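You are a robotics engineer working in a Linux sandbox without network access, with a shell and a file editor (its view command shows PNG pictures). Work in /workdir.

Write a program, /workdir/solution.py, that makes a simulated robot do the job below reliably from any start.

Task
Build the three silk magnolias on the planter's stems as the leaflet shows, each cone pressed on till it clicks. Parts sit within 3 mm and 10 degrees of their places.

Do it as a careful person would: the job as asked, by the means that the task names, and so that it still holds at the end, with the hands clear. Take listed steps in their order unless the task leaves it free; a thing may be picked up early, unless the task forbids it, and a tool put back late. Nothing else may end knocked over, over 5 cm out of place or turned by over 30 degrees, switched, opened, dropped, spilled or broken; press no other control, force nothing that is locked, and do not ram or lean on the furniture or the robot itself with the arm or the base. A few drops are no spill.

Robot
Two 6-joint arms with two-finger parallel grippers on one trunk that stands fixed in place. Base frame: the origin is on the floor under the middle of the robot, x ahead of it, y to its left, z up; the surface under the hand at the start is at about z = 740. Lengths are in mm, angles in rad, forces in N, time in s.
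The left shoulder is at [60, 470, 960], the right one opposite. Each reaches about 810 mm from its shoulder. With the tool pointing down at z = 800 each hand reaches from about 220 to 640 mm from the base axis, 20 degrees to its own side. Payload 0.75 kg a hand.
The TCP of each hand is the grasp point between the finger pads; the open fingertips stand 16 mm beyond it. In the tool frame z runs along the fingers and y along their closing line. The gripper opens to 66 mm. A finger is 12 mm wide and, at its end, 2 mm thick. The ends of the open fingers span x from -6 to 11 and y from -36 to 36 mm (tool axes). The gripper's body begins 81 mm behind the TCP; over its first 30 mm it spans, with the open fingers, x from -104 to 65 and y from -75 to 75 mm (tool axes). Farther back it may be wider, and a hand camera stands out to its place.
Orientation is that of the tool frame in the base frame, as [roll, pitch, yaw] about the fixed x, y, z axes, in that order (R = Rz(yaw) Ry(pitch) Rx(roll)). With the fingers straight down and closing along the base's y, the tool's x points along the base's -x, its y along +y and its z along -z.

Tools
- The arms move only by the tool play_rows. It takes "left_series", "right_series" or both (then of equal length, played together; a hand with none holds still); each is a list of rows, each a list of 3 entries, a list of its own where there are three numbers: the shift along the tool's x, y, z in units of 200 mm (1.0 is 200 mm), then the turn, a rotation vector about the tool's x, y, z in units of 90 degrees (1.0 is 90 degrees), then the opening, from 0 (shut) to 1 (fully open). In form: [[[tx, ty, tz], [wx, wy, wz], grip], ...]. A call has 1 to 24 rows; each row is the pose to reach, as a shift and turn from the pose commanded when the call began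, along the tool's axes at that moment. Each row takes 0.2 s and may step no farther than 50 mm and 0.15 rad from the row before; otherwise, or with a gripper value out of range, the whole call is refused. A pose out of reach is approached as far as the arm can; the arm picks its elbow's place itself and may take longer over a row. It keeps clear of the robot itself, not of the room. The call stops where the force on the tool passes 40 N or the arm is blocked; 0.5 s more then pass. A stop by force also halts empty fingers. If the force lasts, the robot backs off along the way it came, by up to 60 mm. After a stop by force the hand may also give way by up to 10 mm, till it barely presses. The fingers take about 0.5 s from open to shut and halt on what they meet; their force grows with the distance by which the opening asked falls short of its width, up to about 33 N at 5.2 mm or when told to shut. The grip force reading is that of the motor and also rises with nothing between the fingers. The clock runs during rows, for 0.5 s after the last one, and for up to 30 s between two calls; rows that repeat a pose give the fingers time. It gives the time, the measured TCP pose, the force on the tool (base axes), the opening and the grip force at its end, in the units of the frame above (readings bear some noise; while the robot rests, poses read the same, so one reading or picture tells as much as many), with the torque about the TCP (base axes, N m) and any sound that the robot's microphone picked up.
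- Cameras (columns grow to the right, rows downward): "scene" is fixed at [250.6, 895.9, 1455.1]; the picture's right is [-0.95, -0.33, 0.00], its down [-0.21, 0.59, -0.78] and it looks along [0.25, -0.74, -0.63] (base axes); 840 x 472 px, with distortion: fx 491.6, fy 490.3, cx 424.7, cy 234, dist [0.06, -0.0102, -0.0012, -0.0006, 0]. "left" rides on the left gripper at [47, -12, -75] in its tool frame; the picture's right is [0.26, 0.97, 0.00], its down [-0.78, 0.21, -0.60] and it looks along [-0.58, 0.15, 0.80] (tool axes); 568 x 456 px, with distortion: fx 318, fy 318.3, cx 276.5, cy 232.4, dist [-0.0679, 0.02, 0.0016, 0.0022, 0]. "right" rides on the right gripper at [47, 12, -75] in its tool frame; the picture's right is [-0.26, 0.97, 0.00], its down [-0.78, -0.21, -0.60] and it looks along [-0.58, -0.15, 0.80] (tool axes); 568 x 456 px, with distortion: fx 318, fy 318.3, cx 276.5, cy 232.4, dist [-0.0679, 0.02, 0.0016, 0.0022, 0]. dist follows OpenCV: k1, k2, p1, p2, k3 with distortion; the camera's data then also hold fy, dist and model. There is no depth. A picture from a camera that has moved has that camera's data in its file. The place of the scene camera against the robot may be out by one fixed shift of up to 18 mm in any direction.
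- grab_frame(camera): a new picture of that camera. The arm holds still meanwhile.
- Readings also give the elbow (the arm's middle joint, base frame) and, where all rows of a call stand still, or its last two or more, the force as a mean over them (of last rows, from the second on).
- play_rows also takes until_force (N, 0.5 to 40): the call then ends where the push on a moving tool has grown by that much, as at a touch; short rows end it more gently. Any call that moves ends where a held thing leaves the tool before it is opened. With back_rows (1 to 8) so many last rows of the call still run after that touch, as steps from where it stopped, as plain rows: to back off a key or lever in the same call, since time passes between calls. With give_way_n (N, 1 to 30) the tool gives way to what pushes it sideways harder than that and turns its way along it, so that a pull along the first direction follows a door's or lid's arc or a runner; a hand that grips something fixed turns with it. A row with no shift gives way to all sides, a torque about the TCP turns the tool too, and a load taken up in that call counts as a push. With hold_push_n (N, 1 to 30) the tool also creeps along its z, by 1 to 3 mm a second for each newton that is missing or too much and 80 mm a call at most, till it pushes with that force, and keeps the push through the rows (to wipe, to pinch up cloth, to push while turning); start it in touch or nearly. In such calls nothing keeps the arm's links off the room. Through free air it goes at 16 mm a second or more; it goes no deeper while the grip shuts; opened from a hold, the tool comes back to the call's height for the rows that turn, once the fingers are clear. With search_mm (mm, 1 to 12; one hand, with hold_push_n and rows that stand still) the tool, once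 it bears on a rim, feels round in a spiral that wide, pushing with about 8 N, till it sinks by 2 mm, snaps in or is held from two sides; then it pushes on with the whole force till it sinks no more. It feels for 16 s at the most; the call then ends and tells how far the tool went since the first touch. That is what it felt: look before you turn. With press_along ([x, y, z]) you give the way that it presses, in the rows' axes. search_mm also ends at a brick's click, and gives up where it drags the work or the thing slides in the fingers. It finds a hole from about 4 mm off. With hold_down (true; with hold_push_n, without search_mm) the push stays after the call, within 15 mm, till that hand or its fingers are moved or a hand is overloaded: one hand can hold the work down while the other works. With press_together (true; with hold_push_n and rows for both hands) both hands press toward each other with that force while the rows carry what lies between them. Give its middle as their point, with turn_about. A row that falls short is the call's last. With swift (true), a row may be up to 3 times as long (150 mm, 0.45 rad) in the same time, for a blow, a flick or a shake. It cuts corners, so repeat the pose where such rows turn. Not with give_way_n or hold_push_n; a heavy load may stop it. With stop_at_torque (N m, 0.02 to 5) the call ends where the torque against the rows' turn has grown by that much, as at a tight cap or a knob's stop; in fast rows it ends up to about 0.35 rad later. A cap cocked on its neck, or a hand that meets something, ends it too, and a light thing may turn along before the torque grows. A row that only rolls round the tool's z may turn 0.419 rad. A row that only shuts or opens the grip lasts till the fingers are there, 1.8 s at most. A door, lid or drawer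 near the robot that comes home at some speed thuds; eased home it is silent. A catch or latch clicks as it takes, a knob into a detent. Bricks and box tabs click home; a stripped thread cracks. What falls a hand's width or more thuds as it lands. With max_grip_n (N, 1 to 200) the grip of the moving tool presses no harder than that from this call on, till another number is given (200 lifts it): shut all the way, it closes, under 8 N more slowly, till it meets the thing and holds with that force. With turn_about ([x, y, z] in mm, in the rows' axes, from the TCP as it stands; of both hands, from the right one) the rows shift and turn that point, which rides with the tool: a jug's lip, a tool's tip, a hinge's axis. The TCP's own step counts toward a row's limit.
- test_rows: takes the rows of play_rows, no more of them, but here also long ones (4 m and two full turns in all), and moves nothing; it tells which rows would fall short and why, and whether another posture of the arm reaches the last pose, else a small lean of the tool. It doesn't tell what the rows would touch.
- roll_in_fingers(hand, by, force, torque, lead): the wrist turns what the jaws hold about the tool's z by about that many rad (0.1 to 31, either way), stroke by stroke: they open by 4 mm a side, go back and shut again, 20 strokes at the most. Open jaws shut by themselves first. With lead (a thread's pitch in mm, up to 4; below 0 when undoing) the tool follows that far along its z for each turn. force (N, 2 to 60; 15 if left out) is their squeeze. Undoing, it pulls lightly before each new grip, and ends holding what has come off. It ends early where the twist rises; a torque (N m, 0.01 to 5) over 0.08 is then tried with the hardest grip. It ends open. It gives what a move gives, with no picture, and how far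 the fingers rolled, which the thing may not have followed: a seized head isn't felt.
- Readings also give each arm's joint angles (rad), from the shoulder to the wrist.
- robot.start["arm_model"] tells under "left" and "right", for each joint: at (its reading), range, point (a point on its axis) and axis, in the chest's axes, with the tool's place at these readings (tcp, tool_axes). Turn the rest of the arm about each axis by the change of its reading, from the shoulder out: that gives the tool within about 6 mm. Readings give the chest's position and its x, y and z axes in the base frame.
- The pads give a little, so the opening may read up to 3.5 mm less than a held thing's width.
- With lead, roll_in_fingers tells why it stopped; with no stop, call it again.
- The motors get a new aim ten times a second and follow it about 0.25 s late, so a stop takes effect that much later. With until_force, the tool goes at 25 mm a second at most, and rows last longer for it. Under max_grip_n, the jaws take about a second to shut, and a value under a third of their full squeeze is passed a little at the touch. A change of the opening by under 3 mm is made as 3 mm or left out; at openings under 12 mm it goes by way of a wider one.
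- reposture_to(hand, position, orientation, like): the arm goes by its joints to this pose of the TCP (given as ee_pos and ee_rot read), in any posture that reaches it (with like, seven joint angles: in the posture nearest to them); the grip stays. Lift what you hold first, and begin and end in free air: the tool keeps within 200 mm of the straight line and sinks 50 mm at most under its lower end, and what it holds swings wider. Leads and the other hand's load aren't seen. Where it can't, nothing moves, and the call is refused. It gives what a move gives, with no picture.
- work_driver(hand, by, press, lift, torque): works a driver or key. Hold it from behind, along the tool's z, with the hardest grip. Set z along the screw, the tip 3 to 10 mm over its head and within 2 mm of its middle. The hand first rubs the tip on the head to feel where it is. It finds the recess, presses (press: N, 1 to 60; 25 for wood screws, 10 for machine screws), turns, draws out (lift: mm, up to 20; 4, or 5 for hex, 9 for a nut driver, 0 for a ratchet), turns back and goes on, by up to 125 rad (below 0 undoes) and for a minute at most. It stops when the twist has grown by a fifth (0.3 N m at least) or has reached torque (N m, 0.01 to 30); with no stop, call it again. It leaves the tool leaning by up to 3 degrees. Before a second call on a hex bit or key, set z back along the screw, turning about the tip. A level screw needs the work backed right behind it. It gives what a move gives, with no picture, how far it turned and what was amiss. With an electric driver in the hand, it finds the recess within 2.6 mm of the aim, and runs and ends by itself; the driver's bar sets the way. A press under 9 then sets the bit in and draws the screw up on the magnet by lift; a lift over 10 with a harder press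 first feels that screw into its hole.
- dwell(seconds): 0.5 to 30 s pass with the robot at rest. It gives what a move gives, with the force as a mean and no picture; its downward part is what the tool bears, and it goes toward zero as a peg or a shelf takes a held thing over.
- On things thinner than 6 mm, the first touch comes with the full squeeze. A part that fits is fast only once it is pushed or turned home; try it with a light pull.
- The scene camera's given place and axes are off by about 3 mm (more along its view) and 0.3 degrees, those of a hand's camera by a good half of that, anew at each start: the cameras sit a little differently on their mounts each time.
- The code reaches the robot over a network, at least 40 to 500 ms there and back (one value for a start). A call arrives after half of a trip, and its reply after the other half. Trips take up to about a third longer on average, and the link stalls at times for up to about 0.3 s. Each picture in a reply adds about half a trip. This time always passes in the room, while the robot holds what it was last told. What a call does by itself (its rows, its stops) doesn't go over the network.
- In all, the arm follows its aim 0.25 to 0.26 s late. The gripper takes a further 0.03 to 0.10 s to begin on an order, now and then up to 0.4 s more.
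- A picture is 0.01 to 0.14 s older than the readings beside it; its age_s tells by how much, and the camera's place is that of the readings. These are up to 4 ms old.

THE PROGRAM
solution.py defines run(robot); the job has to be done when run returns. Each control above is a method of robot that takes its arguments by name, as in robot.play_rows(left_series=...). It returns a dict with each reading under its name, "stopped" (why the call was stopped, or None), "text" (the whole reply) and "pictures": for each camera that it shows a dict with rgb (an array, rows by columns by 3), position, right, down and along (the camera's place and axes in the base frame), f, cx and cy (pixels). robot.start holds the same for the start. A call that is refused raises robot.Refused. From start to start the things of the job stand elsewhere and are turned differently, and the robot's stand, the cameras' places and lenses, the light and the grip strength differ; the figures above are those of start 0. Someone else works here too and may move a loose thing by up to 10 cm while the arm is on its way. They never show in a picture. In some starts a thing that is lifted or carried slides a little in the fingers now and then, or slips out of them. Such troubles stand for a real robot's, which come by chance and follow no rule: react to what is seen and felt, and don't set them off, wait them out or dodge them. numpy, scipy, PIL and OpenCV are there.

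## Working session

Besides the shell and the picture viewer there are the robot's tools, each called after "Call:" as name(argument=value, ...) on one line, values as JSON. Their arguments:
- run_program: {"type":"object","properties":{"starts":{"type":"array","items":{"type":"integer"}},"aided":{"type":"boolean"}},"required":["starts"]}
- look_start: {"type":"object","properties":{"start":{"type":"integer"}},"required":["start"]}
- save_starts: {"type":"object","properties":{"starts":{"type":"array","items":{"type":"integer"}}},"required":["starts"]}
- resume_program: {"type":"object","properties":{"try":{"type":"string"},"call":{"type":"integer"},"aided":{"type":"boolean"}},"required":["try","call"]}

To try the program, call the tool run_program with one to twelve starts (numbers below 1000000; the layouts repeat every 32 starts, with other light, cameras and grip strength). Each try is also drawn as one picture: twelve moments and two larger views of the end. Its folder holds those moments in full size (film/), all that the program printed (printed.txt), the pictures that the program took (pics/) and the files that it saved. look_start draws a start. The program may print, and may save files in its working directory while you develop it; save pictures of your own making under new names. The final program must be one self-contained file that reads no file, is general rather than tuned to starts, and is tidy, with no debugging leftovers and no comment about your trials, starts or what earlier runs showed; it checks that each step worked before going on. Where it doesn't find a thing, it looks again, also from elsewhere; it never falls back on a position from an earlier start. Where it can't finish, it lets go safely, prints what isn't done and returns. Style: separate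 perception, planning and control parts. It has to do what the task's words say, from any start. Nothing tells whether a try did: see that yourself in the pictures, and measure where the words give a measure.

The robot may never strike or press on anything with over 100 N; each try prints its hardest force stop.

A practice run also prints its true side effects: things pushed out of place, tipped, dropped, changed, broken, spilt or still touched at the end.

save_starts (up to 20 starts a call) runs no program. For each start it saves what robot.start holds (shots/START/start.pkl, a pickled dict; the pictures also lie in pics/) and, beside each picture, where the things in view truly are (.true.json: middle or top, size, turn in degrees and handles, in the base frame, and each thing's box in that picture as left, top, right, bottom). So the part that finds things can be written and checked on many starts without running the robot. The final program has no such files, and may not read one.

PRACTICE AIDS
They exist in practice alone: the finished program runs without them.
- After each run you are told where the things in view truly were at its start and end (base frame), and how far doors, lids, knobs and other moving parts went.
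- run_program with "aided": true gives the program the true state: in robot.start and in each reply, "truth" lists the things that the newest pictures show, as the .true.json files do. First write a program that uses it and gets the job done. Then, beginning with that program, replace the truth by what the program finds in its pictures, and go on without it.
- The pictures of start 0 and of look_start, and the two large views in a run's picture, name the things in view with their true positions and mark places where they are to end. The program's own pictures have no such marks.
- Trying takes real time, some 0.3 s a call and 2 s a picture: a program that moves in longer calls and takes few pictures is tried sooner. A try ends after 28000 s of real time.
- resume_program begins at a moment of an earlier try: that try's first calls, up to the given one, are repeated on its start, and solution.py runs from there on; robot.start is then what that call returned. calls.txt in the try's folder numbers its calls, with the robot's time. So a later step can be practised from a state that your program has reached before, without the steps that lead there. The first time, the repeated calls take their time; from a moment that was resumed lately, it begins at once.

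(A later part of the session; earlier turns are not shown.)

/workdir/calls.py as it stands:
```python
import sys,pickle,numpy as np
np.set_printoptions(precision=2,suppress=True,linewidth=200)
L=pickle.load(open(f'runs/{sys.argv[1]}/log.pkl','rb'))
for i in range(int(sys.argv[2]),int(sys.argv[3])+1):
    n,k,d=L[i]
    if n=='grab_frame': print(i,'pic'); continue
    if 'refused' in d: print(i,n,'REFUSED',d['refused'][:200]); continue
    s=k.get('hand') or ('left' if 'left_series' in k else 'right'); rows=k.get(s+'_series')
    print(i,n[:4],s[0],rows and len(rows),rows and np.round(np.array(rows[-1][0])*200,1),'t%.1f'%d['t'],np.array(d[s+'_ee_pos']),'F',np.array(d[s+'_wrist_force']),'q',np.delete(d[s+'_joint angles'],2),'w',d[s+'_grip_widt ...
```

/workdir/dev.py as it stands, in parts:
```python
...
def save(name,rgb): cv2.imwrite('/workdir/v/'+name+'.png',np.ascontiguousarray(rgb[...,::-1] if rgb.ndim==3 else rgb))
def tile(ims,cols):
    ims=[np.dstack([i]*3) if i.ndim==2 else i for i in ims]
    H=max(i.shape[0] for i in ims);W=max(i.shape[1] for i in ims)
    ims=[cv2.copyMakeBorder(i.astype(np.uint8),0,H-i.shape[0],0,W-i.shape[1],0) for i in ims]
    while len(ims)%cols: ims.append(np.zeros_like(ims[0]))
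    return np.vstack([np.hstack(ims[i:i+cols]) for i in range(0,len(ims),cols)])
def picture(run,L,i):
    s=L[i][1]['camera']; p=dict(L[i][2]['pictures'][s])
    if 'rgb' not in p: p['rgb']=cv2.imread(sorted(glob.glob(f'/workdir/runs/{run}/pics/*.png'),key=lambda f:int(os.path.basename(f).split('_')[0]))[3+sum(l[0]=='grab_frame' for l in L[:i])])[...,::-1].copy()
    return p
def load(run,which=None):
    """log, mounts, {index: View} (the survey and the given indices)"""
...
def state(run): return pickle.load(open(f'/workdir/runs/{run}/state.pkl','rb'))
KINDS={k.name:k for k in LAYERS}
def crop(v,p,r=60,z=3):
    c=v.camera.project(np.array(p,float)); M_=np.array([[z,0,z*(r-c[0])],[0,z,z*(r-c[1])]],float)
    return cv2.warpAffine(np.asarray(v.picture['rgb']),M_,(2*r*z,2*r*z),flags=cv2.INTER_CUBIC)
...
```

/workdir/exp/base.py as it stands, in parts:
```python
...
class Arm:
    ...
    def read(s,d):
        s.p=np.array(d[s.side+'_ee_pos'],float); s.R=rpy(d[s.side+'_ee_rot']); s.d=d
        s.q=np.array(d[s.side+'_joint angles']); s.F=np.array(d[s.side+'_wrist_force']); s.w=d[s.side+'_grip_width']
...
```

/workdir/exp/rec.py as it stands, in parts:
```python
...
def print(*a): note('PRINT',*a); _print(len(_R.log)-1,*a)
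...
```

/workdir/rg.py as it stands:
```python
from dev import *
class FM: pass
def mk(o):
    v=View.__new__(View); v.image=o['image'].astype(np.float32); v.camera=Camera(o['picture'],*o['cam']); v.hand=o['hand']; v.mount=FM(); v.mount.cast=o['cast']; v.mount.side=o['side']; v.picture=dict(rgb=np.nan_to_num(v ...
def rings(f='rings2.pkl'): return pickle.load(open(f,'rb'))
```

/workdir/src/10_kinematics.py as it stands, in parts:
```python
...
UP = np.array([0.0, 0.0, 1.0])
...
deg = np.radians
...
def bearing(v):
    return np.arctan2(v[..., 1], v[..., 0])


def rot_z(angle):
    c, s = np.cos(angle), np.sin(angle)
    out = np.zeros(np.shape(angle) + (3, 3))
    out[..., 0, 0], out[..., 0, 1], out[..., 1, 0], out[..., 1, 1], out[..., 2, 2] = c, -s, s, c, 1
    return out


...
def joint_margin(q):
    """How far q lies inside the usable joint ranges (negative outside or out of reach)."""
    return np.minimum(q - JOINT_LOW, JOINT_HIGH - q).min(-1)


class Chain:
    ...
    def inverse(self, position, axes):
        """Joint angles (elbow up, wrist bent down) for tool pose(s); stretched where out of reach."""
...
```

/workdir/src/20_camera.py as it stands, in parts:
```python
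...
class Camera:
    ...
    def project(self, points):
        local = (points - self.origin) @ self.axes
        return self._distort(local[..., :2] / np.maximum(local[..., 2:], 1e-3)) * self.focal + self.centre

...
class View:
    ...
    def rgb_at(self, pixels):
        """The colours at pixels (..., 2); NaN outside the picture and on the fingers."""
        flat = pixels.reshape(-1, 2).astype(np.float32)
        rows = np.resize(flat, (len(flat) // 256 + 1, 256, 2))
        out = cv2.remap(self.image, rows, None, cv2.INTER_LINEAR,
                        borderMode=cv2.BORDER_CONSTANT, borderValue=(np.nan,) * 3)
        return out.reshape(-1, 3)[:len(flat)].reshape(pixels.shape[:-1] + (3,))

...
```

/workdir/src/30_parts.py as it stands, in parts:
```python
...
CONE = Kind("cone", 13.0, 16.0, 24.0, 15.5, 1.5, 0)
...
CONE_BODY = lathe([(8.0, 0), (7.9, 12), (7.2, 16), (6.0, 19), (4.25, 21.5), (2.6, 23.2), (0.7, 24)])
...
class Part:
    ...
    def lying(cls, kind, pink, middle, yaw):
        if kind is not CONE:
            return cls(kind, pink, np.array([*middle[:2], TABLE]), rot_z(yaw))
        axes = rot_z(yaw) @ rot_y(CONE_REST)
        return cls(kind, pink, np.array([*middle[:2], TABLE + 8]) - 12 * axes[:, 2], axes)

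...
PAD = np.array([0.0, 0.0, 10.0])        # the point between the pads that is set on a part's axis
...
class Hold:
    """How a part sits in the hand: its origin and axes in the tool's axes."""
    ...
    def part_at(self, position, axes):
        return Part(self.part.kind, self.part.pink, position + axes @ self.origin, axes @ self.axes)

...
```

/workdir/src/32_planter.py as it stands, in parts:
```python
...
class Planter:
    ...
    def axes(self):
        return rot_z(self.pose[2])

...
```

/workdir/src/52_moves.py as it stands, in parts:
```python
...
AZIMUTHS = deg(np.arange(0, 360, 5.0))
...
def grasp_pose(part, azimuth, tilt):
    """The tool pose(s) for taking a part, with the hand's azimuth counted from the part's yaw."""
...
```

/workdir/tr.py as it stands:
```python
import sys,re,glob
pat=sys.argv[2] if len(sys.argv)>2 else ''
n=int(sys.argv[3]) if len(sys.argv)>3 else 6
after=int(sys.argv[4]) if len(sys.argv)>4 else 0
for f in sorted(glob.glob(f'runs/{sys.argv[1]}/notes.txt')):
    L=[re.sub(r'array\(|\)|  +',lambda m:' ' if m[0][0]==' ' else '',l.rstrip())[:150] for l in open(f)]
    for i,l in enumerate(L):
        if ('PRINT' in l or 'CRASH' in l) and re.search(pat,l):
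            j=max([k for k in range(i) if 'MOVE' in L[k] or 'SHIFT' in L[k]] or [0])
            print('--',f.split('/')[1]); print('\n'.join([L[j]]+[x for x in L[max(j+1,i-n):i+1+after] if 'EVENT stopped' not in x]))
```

```bash
cd /workdir && export OMP_NUM_THREADS=1 OPENBLAS_NUM_THREADS=1; sed -E 's/array\(|\)//g; s/  +/ /g' runs/019_start21/notes.txt | cut -c1-170 | awk '$1>560' | grep -v " look " | grep -v EVENT.stopped | head -64
```

```text
566 972 grip 12.6 [ 513.5 -185.3 751.8]
568 974 hold ([-4.9, -0. , -2.6], '0.0' w 12.6 TRUE d[-2. 3. 1.] yaw-64 tilt95
571 982 hold ([-2.1, -0.1, -1.1], '0.1' w 12.6 TRUE d[ 1. 1. -2.] yaw138 tilt16
578 990 sink [0.8 0.4 3.3] elbow 1.12
579 992 sink [1.1 2.2 3.1] elbow 1.11
581 993 hold ([-4.4, 0.3, -2.3], '-0.0' w 12.6 TRUE d[-0. 5. -0.] yaw-165 tilt18
587 999 sink [0.2 0.7 0. ] elbow 1.13
588 1001 sink [ 0.3 1.1 -0.3] elbow 1.12
590 1002 hold ([-4. , 0.7, -2.2], '-0.1' w 12.2 TRUE d[-1. 9. 2.] yaw-174 tilt20
592 1005 sink [ 2.4 1.9 -3.9] elbow 1.10
593 1006 sink [ 1.7 3.4 -9.9] elbow 1.09
593 1006 entered [ 1.7 3.4 -9.9] pinerr [0.44 0.03 0. ]
594 1008 push -8.0 [480.2 11.1 918.8] [-8.5, -4.4, 10.3]
595 1009 push -12.0 [479.7 11.3 918.5] [10.8, 8.7, 15.0]
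596 1010 push -16.0 [479. 11.5 918. ] [-3.8, -1.8, 14.6]
597 1011 push -20.0 [478.3 11.7 917.7] [9.2, 6.7, 19.0]
598 1012 push -24.0 [477.8 11.7 917.6] [4.8, 5.3, 21.4]
599 1014 push -28.0 [477.2 12. 917. ] [-2.4, 0.5, 24.4]
600 1015 push -32.0 [476.1 12.5 916.4] [7.3, 8.1, 27.2]
601 1016 push 0.0 [475.8 13.1 917.2] [-10.0, -5.8, 2.4]
601 1016 PRINT the cone didn't click
606 1028 PRINT the right arm was stopped: stopped in row 6 (right hand: the force on the tool passed its limit at 40 N (the readings are from after the stop; the commande
612 1037 PRINT the right arm was stopped: stopped in row 4 (right hand: the force on the tool passed its limit at 40 N (the readings are from after the stop; the commande
618 1047 PRINT the right arm was stopped: stopped in row 5 (right hand: the force on the tool passed its limit at 40 N (the readings are from after the stop; the commande
624 1056 PRINT the right arm was stopped: stopped in row 4 (right hand: the force on the tool passed its limit at 40 N (the readings are from after the stop; the commande
629 1064 PRINT the right arm was stopped: stopped in row 6 (right hand: the force on the tool passed its limit at 40 N (the readings are from after the stop; the commande
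635 1073 PRINT the right arm was stopped: stopped in row 5 (right hand: the force on the tool passed its limit at 44 N (the readings are from after the stop; the commande
640 1081 PRINT the right arm was stopped: stopped in row 6 (right hand: the force on the tool passed its limit at 40 N (the readings are from after the stop; the commande
646 1090 PRINT the right arm was stopped: stopped in row 5 (right hand: the force on the tool passed its limit at 40 N (the readings are from after the stop; the commande
652 1099 PRINT the right arm was stopped: stopped in row 5 (right hand: the force on the tool passed its limit at 40 N (the readings are from after the stop; the commande
657 1107 PRINT the right arm was stopped: stopped in row 6 (right hand: the force on the tool passed its limit at 40 N (the readings are from after the stop; the commande
662 1115 PRINT the right arm was stopped: stopped in row 6 (right hand: the force on the tool passed its limit at 40 N (the readings are from after the stop; the commande
667 1122 PRINT the right arm was stopped: stopped in row 6 (right hand: the force on the tool passed its limit at 40 N (the readings are from after the stop; the commande
673 1132 PRINT the right arm was stopped: stopped in row 5 (right hand: the force on the tool passed its limit at 40 N (the readings are from after the stop; the commande
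679 1141 PRINT the right arm was stopped: stopped in row 6 (right hand: the force on the tool passed its limit at 40 N (the readings are from after the stop; the commande
684 1149 PRINT the right arm was stopped: stopped in row 6 (right hand: the force on the tool passed its limit at 40 N (the readings are from after the stop; the commande
689 1157 PRINT the right arm was stopped: stopped in row 6 (right hand: the force on the tool passed its limit at 40 N (the readings are from after the stop; the commande
695 1166 PRINT the right arm was stopped: stopped in row 6 (right hand: the force on the tool passed its limit at 40 N (the readings are from after the stop; the commande
700 1174 PRINT the right arm was stopped: stopped in row 5 (right hand: the force on the tool passed its limit at 40 N (the readings are from after the stop; the commande
705 1182 PRINT the right arm was stopped: stopped in row 6 (right hand: the force on the tool passed its limit at 40 N (the readings are from after the stop; the commande
711 1191 PRINT the right arm was stopped: stopped in row 4 (right hand: the force on the tool passed its limit at 40 N (the readings are from after the stop; the commande
716 1199 PRINT the right arm was stopped: stopped in row 6 (right hand: the force on the tool passed its limit at 40 N (the readings are from after the stop; the commande
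722 1207 PRINT the right arm was stopped: stopped in row 2 (right hand: the force on the tool passed its limit at 40 N (the readings are from after the stop; the commande
727 1215 PRINT the right arm was stopped: stopped in row 6 (right hand: the force on the tool passed its limit at 40 N (the readings are from after the stop; the commande
732 1223 PRINT the right arm was stopped: stopped in row 6 (right hand: the force on the tool passed its limit at 40 N (the readings are from after the stop; the commande
737 1230 PRINT the right arm was stopped: stopped in row 6 (right hand: the force on the tool passed its limit at 40 N (the readings are from after the stop; the commande
737 1230 PRINT Not done: stem 1 still lacks: cone
737 1230 PRINT Not done: stem 3 still lacks: cone
737 1230 PRINT Not done: stem 2 still lacks: cone
737 1230 END
```

```bash
cd /workdir && export OMP_NUM_THREADS=1 OPENBLAS_NUM_THREADS=1; python3 tr.py '019_start3' "click" 16 | cut -c1-130 | head -60; sed -E 's/array\(|\)//g; s/  +/ /g' runs/019_start23/notes.txt | cut -c1-170 | grep -E "MOVE|PRINT|look" | head -24
```

```text
-- 019_start3
623 1061 MOVE cone [427. 6.] left [ 0. -40.] -> 1 2.8
633 1078 grip 13.7 [429. 5.5 750.7]
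635 1080 hold ([-0.1, 0.1, -0.1], '-0.0' w 13.7 TRUE d[-2. -2. 2.] yaw114 tilt80
638 1088 hold ([ 4.3, -0. , 2.3], '0.1' w 13.7 TRUE d[-5. 3. -2.] yaw97 tilt12
645 1096 sink [ 1.2 -0.4 0.7] elbow 1.12
646 1098 sink [ 2.3 -0.7 0.6] elbow 1.12
648 1099 hold ([4.8, 0.2, 2.7], '-0.0' w 13.7 TRUE d[-7. 8. -4.] yaw149 tilt12
652 1104 sink [ 3. 3.1 -5.6] elbow 1.16
652 1104 entered [ 3. 3.1 -5.6] pinerr [-0.56 0.04 0. ]
653 1105 push -8.0 [605.5 70.2 908.5] [-4.6, 3.8, 14.0]
654 1106 push -12.0 [605.6 70.4 908.4] [-4.3, 4.9, 16.2]
655 1108 push -16.0 [605.6 70.4 908.3] [-4.5, 2.7, 18.1]
656 1109 push -20.0 [605.6 70.5 908.3] [-2.2, 1.8, 22.0]
657 1110 push -24.0 [605.7 70.8 907.7] [6.9, -1.7, 24.2]
658 1111 push -28.0 [605.2 71.2 907.3] [-5.7, 3.9, 25.4]
659 1112 push -32.0 [605.3 71.6 907. ] [-6.1, 4.9, 30.4]
660 1114 push 0.0 [606.5 71.4 907.7] [-15.0, 10.2, 8.7]
660 1114 PRINT the cone didn't click
-- 019_start3
673 1145 MOVE cone [419. 124.] left [ 0. -40.] -> 1 6.7
679 1161 refind ([-0.3, 0.1], '2' TRUE d[-2. -2. -1.] yaw88 tilt92
685 1168 grip 13.3 [419.7 125.1 751. ]
687 1170 hold ([-0.1, 0.4, -0.1], '0.1' w 13.3 TRUE d[-2. -2. 1.] yaw91 tilt88
690 1180 hold ([-3.7, 0. , -2.1], '-0.0' w 13.3 TRUE d[-0. -6. 1.] yaw97 tilt3
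693 1185 sink [ 0.6 -2.9 -1.5] elbow 0.96
694 1186 sink [ 1.3 -4. -1.9] elbow 0.95
696 1188 hold ([-5. , 0.2, -2.8], '0.0' w 13.3 TRUE d[ 3. -10. 2.] yaw79 tilt5
699 1192 sink [-0.6 -1.3 -4.4] elbow 0.92
700 1194 sink [ -3.8 -3.5 -12.5] elbow 0.92
700 1194 entered [ -3.8 -3.5 -12.5] pinerr [-0.3 -0.39 0. ]
701 1195 push -8.0 [607.6 46.8 913.7] [-4.4, 1.4, 12.8]
702 1196 push -12.0 [607.7 46.8 913.6] [-8.5, 4.4, 15.5]
703 1197 push -16.0 [607.7 46.7 913.4] [-1.4, 1.5, 20.4]
704 1198 push -20.0 [607.4 46.6 913.2] [2.2, -0.7, 22.7]
705 1200 push -24.0 [607.2 46.6 913. ] [-9.0, 4.5, 24.0]
706 1201 push 0.0 [607.3 46.5 913.6] [0.3, -0.5, 6.3]
706 1201 PRINT the cone didn't click
-- 019_start3
715 1222 MOVE cone [413. 156.] left [ 0. -40.] -> 1 10.6
718 1230 pinS [-0. 0.5]
721 1237 refind ([-0.2, 1.1], '1' TRUE d[-2. -3. -1.] yaw88 tilt92
724 1242 grip 13.5 [414.1 155.9 750.8]
726 1244 hold ([-0.6, 0. , -0.3], '-0.0' w 13.5 TRUE d[-2. -3. 1.] yaw90 tilt87
729 1254 hold ([-5.2, -0.4, -2.9], '0.1' w 13.5 TRUE d[-0. -7. 1.] yaw6 tilt5
733 1259 sink [ 2.8 -1.9 -2.1] elbow 0.99
734 1260 sink [ 3.9 -3.1 -3.4] elbow 0.99
735 1262 sink [ 4.6 -3.8 -4.2] elbow 0.98
736 1264 sink [ 5. -4.8 -6.4] elbow 0.98
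736 1264 entered [ 5. -4.8 -6.4] pinerr [-0.34 0.15 0. ]
737 1265 push -8.0 [613.3 47.8 915.2] [5.5, -4.9, 17.8]
738 1266 push -12.0 [613.1 47.7 915. ] [1.8, -3.9, 20.0]
739 1267 push -16.0 [612.6 47.3 914.6] [15.8, -10.5, 24.0]
740 1268 push -20.0 [610. 45.6 912.3] [0.4, -3.3, 22.7]
741 1270 push 0.0 [609.7 45.2 912.1] [-1.2, -1.5, 10.1]
741 1270 PRINT the cone didn't click
60 118 look left [ 565. 176. 1153.] missing []
63 128 look right [ 565. -174. 1134.] missing []
66 137 look left [ 454. 55. 1088.] missing []
68 140 look left [ 398. 112. 1085.] missing []
68 140 MOVE leaf pair [575. 201.] left [270. 25.] -> 1 0.8
89 192 MOVE leaf pair [ 732. -332.] right [80. 35.] -> -1 2.1
92 199 PRINT the leaf pair isn't where it was
94 204 look right [ 644. -445. 1071.] missing [('leaf pair', False, 1]
97 214 look right [ 602. -288. 1074.] missing [('leaf pair', False, 1]
97 214 MOVE leaf pair [ 508. -219.] right [120. 35.] -> -1 2.7
123 275 MOVE wide petal ring [345. 332.] left [180. 25.] -> 1 0.4
141 306 MOVE wide petal ring [603. 314.] left [190. -25.] -> [470. -40.] 8.1
161 361 MOVE wide petal ring [473. -42.] right [140. 35.] -> -1 1.7
181 409 MOVE narrow petal ring [ 374. -112.] left [310. 30.] -> 1 1.0
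214 471 MOVE narrow petal ring [ 371. -278.] right [235. 35.] -> -1 1.4
244 526 MOVE stamen ring [403. 8.] left [325. 25.] -> 1 0.6
265 566 MOVE stamen ring [ 278. -295.] right [215. 35.] -> -1 1.4
287 603 MOVE cone [ 346. -187.] right [ 0. -40.] -> -1 2.6
307 651 MOVE cone [350. -46.] left [ 0. -40.] -> 1 2.8
329 697 PRINT Not done: stem 2 still lacks: leaf pair, pink wide petal ring, pink narrow petal ring, stamen ring, cone
```

```bash
cd /workdir && export OMP_NUM_THREADS=1 OPENBLAS_NUM_THREADS=1; cat hd.py mkholds.py; cat > t1.py <<'E'
from dev import *
ims=[]
for run,idx in (('019_start3',[635,638,648,687,690,696,726,729]),('019_start21',[568,571,581,590])):
    L,M,V=load(run,set(idx)); H=state(run)[1]
    for i in idx:
        v=V[i]; k,pk,o,a=H[i]; h=Hold(Part.lying(CONE,False,(0,0),0),o,a); p=h.part_at(*v.hand)
        c=v.hand[0]+v.hand[1]@PAD; im=crop(v,c,60,3); im=np.clip(im*1.6,0,255).astype(np.uint8)
        px=(v.camera.project(p.origin+CONE_BODY@p.axes.T)-v.camera.project(c)+60)*3
        cv2.polylines(im,[cv2.convexHull(px.astype(np.int32))],True,(255,0,0),1); ims.append(im)
save('a',tile(ims,4))
E
python3 t1.py
```

```text
exec(open('dev.py').read())
import types
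def holds(f='holds.pkl'):
    D=pickle.load(open(f,'rb'))
    for d in D:
        v=View.__new__(View); pic=dict(d['pic']); pic['cx']-=d['off'][0]; pic['cy']-=d['off'][1]
        v.image=d['im'].astype(np.float32); pic['rgb']=np.nan_to_num(v.image,nan=0).astype(np.uint8); v.picture=pic
        v.camera=Camera(pic,*d['cam']); v.hand=d['hand']; v.mount=types.SimpleNamespace(place=d['place'],cast=d['cast'])
        d['v']=v; d['h']=Hold(Part(KINDS[d['kind']],d['pink'],None,None),d['o'],d['a'])
    return D
def draw(d,h,r=45,z=3):
    v=d['v']; p=h.part_at(*v.hand); c=v.camera.project(d['h'].part_at(*v.hand).middle); im=crop(v,d['h'].part_at(*v.hand).middle,r,z)
    im=np.clip(im*(110/max(np.percentile(im,70),20)),0,255).astype(np.uint8)
    for o in held_outlines(p):
        for q in v.camera.project(o.cloud[::2]): cv2.circle(im,tuple(((q-c+r)*z).astype(int)),1,(255,0,0),-1)
    cv2.putText(im,'%s %d'%(d['run'][1:].replace('start',''),d['i']),(2,12),0,.45,(255,255,255))
    return im
def tilt_of(d,h): 
    return np.degrees(np.arccos(h.part_at(*d['v'].hand).axes[2,2]))
exec(open('dev.py').read())
out=[]
for d in sorted(sum([glob.glob(f'runs/{g}') for g in sys.argv[2:]],[])):
    run=d[5:]; S,H=state(run); L,M,V=load(run,set(H))
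    moves=[int(l.split()[0]) for l in open(d+'/notes.txt') if ' MOVE ' in l]
    for i,(k,pk,o,a) in H.items():
        v=V[i]; h=Hold(Part(KINDS[k],pk,None,None),o,a); p=h.part_at(*v.hand)
        T=[t for t in v.truth or [] if k in t['name']]
        t=min(T,key=lambda t:np.linalg.norm(t['centre']-p.middle)) if T else None
        c=np.round(v.camera.project(p.middle)).astype(int); r=90
        im=np.pad(v.image,((r,r),(r,r),(0,0)),constant_values=np.nan)[c[1]:c[1]+2*r,c[0]:c[0]+2*r].astype(np.float16)
        m=max(j for j in moves if j<=i)
        out.append(dict(run=run,i=i,n=sum(m<=j<=i for j in H),kind=k,pink=pk,o=o,a=a,hand=v.hand,im=im,off=c-r,pic={q:w for q,w in v.picture.items() if q!='rgb'},cam=(v.camera.origin,v.camera.axes),place=v.mount.place,cast=v.mount.cast,t=t,width=v.last[v.mount.side+'_grip_width']))
pickle.dump(out,open(sys.argv[1],'wb')); print(len(out))
```

View /workdir/v/a.png

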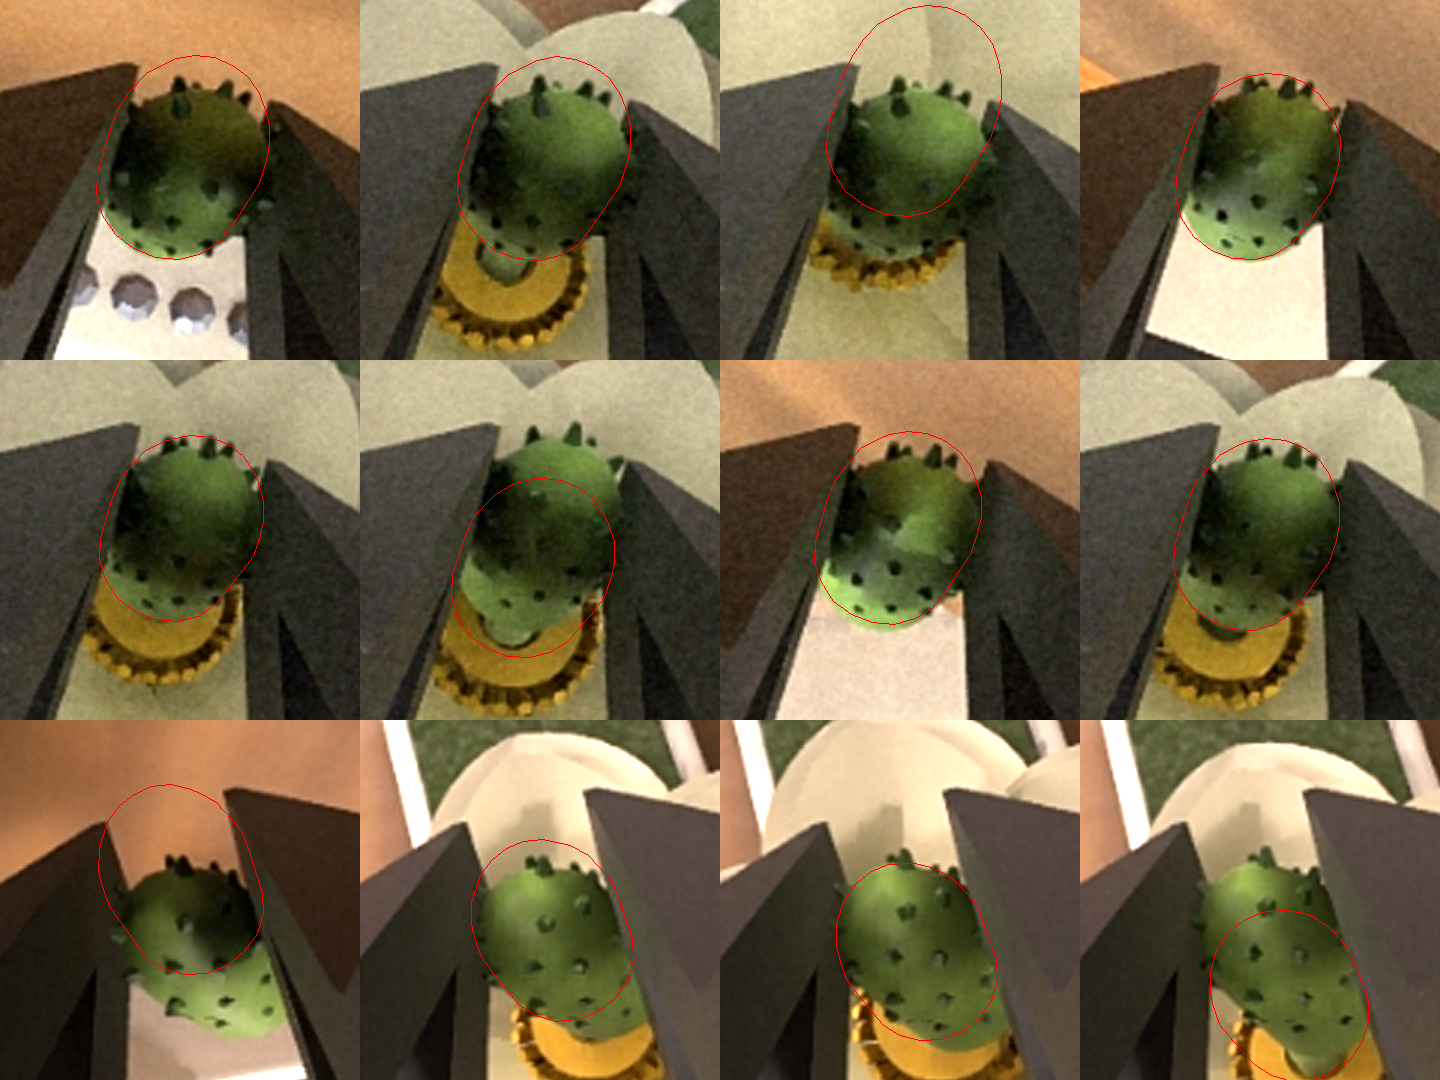

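```bash
cd /workdir && export OMP_NUM_THREADS=1 OPENBLAS_NUM_THREADS=1; cat > t1.py <<'E'
from dev import *
S,H=state('019_start23'); s=S[max(S)]
for p in s['loose']: print(p[0],p[1],p[2],np.degrees(bearing(p[3][:,0])))
L,M,V=load('019_start23',set())
ch=M['right'].chain; print(M['right'].errors)
p=[Part(KINDS[q[0]],q[1],q[2],q[3]) for q in s['loose'] if 'leaf' in q[0]][0]
az,ti=np.meshgrid(AZIMUTHS,deg(np.arange(-60,56,5)))
q=ch.inverse(*grasp_pose(p,az,ti)); m=joint_margin(q)
for i in range(len(ti)):
    j=m[i].argmax()
    if m[i,j]>-0.15: print(np.degrees([ti[i,0],az[i,j]]),m[i,j],q[i,j])
# moved things in all runs
for d in sorted(glob.glob('runs/01[6-9]_*')):
    L=pickle.load(open(d+'/log.pkl','rb')); notes=open(d+'/notes.txt').read()
    print(d[5:],[l.split()[0]+' '+' '.join(l.split()[4:7]) for l in notes.split('\n') if "isn't where" in l or 'otherwise' in l],end='; ')
E
python3 t1.py
```

```text
wide petal ring True [353.12 130.1  740.  ] -3.999999999999999
cone False [361.52 -46.49 748.42] -0.8747046850738744
stamen ring False [ 295.69 -148.69  740.  ] 0.0
narrow petal ring True [ 500.79 -371.96  740.  ] -15.000000000000002
cone False [ 341.85 -356.34  748.42] 132.23099573754038
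leaf pair False [ 792.24 -378.34  740.  ] -63.0
[ 0.01 -0.   -0.   -0.03 -0.01  0.   -2.32  0.33  1.16 -0.   -0.   -0.   -1.18  0.02 -0.32 -0.    0.  ]
[-60. 240.] -0.019448322470981355 [ 0.18  1.21  0.88 -1.53  0.2   1.65]
[-55. 260.] -0.019242546435685348 [ 0.07  1.22  0.81  0.87  0.24 -0.98]
[-50. 250.] -0.024761690748604126 [0.13 1.22 0.75 0.   0.29 0.  ]
[-45. 250.] -0.07433961309368509 [0.13 1.27 0.59 0.   0.48 0.  ]
[45. 75.] -0.07990381128516111 [0.1  1.28 0.58 0.16 0.5  2.93]
[50. 75.] -0.029172362464834567 [0.1  1.23 0.74 0.28 0.31 2.81]
[55. 80.] -0.019242546435685348 [0.07 1.22 0.81 0.87 0.24 2.16]
016_start1 []; 016_start25 []; 016_start7 ['430 cone or its']; 016_start9 []; 017_start1 ['111 wide petal ring', "571 cone isn't where"]; 017_start11 ['500 wide petal ring']; 017_start13 ["145 cone isn't where", "223 leaf pair isn't", '497 cone or its']; 017_start2 []; 017_start21 ['289 narrow petal ring']; 017_start26 ["133 leaf pair isn't"]; 017_start6 ["614 cone isn't where"]; 017_start7 ['117 leaf pair or']; 018_start0 []; 018_start11 []; 018_start13 []; 018_start21 []; 019_start11 ['312 narrow petal ring']; 019_start13 []; 019_start14 ['280 leaf pair or', "339 leaf pair isn't"]; 019_start21 ["220 leaf pair isn't"]; 019_start23 ["92 leaf pair isn't"]; 019_start3 ['274 pink wide petal', '673 cone or its']; 019_start30 []; 019_start5 []; 
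```

```bash
cd /workdir && export OMP_NUM_THREADS=1 OPENBLAS_NUM_THREADS=1; cat > t2.py <<'E'
from rg import *
A=rings(); R=[o for o in A if o['name']=='leaf pair']
xs=np.arange(0,64,0.6); ys=np.arange(-21,21.1,0.6); zs=np.arange(-4,16,1.0)
P=np.stack(np.meshgrid(xs,ys,zs,indexing='ij'),-1)
S=np.zeros(P.shape[:3]);N=S.copy()
for o in R:
    v=mk(o); g=np.log(v.image+6); gx=cv2.Sobel(g,cv2.CV_32F,1,0)/8; gy=cv2.Sobel(g,cv2.CV_32F,0,1)/8
    m=np.sqrt((gx**2+gy**2).sum(2,keepdims=True)); v.image=np.repeat(np.tanh(m/0.15),3,2)
    for k in (0,180):
        e=v.rgb_at(v.camera.project(o['top']-UP*12+P@rot_z(deg(o['t']['yaw']+k)).T))[...,0]
        ok=np.isfinite(e); S+=np.nan_to_num(e); N+=ok
E=S/np.maximum(N,1); mx=E.max(2)
a=cv2.applyColorMap(np.clip((mx-.2)/.7*255,0,255).astype(np.uint8),cv2.COLORMAP_INFERNO)[...,::-1]
E=ndimage.gaussian_filter((E+E[:,::-1])/2,(1,.5,.7))
for i in range(15,100,7):
    e=E[i]*(ys>=0)[:,None]; j,k=np.unravel_index(e.argmax(),e.shape); print('%.1f %.1f %.0f %.2f'%(xs[i],ys[j],zs[k],e[j,k]))
e=E[80:,35]; i,k=np.unravel_index(e.argmax(),e.shape); print('tip',xs[80+i],zs[k])
ims=[cv2.resize(a,None,fx=4.2,fy=4.2)]
for o in R:
    if o['where']=='pin' and o['run']=='019_start30' and len(ims)<3: ims.append(mk(o).picture['rgb']); print(o['i'])
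save('a',np.hstack([cv2.copyMakeBorder(i,0,456-i.shape[0],0,0,0) for i in ims]))
E
python3 t2.py
```

```text
9.0 4.2 3 0.89
13.2 6.6 3 0.73
17.4 8.4 3 0.71
21.6 10.2 3 0.69
25.8 12.6 4 0.70
30.0 14.4 5 0.70
34.2 15.6 6 0.70
38.4 16.2 7 0.69
42.6 16.2 7 0.69
46.8 15.6 5 0.66
51.0 12.6 6 0.62
55.2 0.0 14 0.65
59.4 0.0 4 0.73
tip 58.8 6.0
116
157
```

View /workdir/v/a.png

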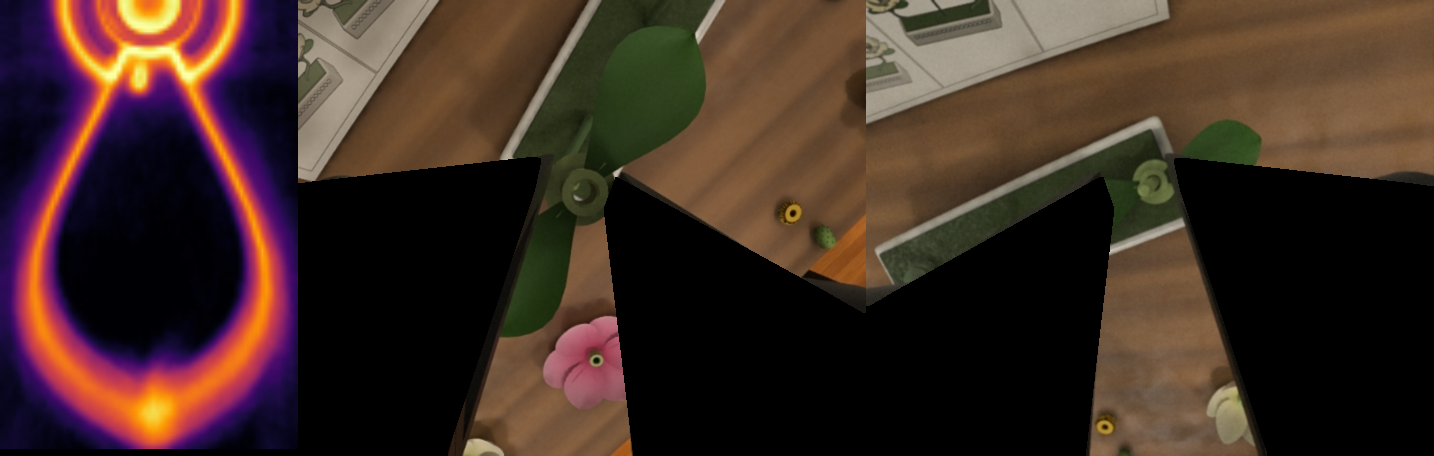

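```bash
cd /workdir && export OMP_NUM_THREADS=1 OPENBLAS_NUM_THREADS=1; python3 calls.py 019_start30 111 127 | cut -c1-175; grep -E "^9[0-9] .*MOVE|^8[0-9] .*MOVE" runs/019_start30/notes.txt; cat > t1.py <<'E'
from dev import *
L,M,V=load('019_start30',{106,116}); ims=[]
for i in (106,116):
    v=V[i]; ims.append(np.clip(crop(v,v.hand[0]+v.hand[1]@PAD,110,3)*2.2,0,255)); print([t for t in v.truth if 'leaf ' in t['name']][:1], v.hand[0]+v.hand[1]@PAD)
for i in (113,114,115): print(L[i][2]['left_finger_force'],L[i][2]['left_grip_width'])
save('a',tile(ims,2))
E
python3 t1.py
```

```text
111 play l 2 [ 0.3  1.  -0. ] t205.7 [525.7 137.4 932.2] F [ 8.4 -4.1 -3.8] q [0.54 0.56 1.24 0.27 0.99 2.61] w 12.4   
112 play l 5 [-12.6  -0.8  23.8] t207.3 [524.9 137.3 923.7] F [-3.7  2.4  2.6] q [0.55 0.57 1.24 0.27 0.99 2.61] w 12.4   
113 play l 13 [-21.8  -3.6  48.7] t210.5 [525.7 136.8 873.8] F [ 3.4 -1.1  8.9] q [0.55 0.62 1.34 0.29 0.84 2.55] w 12.4   
114 play l 1 [0. 0. 0.] t212.2 [524.3 137.3 870.3] F [-4.2  2.4  3.8] q [0.55 0.62 1.34 0.3  0.83 2.55] w 22.0   
115 play l 9 [ 41.2   4.6 -88.8] t214.7 [524.  138.3 945.7] F [ 1.7 -0.9 -6.5] q [0.55 0.54 1.22 0.26 1.03 2.62] w 22.0   
116 pic
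117 play l 6 [-7.  -3.4 14.1] t216.7 [525.3 137.8 947.4] F [-12.7   6.8  -1. ] q [0.51 0.59 1.14 0.36 1.14 2.31] w 22.0   
118 play l 7 [-26.3   0.4  56. ] t218.8 [525.9 137.5 890. ] F [-0.4  0.5  4.1] q [0.51 0.65 1.23 0.39 1.   2.25] w 22.0   
119 play l 5 [-5.8 -0.7 12.7] t220.4 [525.3 137.8 877. ] F [ 1.4 -0.5  3.6] q [0.51 0.66 1.26 0.4  0.96 2.23] w 22.0   
120 play l 2 [-0.7  0.7  1.5] t221.4 [525.2 138.3 874. ] F [-2.8  3.3  4.1] q [0.51 0.66 1.26 0.4  0.96 2.23] w 22.0   
121 play l 2 [ 0.9 -0.2 -0. ] t222.4 [525.3 137.8 874. ] F [-0.8  0.8  4.6] q [0.51 0.67 1.26 0.4  0.96 2.23] w 22.0   
122 play l 2 [-0. -0. -0.] t223.5 [525.5 137.5 873.5] F [2.2 0.1 3.1] q [0.51 0.67 1.26 0.4  0.95 2.23] w 22.0   
123 play l 1 [0. 0. 0.] t224.5 [525.4 137.5 873.4] F [-5.4  4.   1.9] q [0.51 0.67 1.26 0.4  0.96 2.23] w 21.2   
124 play l 13 [  6.5  -0.1 -15. ] t227.7 [524.  138.7 874. ] F [ 9.6 -6.1 -4.1] q [0.57 0.6  1.38 0.21 0.78 2.79] w 21.2   
125 play l 3 [-10.2   0.2  17. ] t228.9 [523.7 138.3 870.2] F [-4.8  3.5  1.7] q [0.57 0.6  1.38 0.21 0.77 2.8 ] w 21.2   
126 play l 1 [0. 0. 0.] t229.7 [523.7 138.3 870.1] F [-5.3  4.3  1.3] q [0.57 0.6  1.38 0.21 0.77 2.8 ] w 21.2   
127 play l 9 [ 40.2   4.9 -86.2] t232.8 [523.7 137.8 945.3] F [ 6.2 -3.4  3. ] q [0.57 0.52 1.26 0.17 0.97 2.85] w 21.2 stopped in row 9 (left hand): the held thing left the t
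91 169 MOVE leaf pair [444. -13.] left [15. 25.] -> 1 0.6
[{'name': 'leaf pair', 'centre': [602.0, 302.0, 746.0], 'size': [118.0, 33.0, 12.0], 'yaw': 66.0, 'tilt': 0, 'foot_top_z': [740.0, 752.0]}] [534.69 135.12 922.25]
[{'name': 'leaf pair', 'centre': [602.0, 302.0, 746.0], 'size': [118.0, 33.0, 12.0], 'yaw': 66.0, 'tilt': 0, 'foot_top_z': [740.0, 752.0]}] [531.92 135.59 937.65]
21.8 12.4
2.9 22.0
2.1 22.0
```

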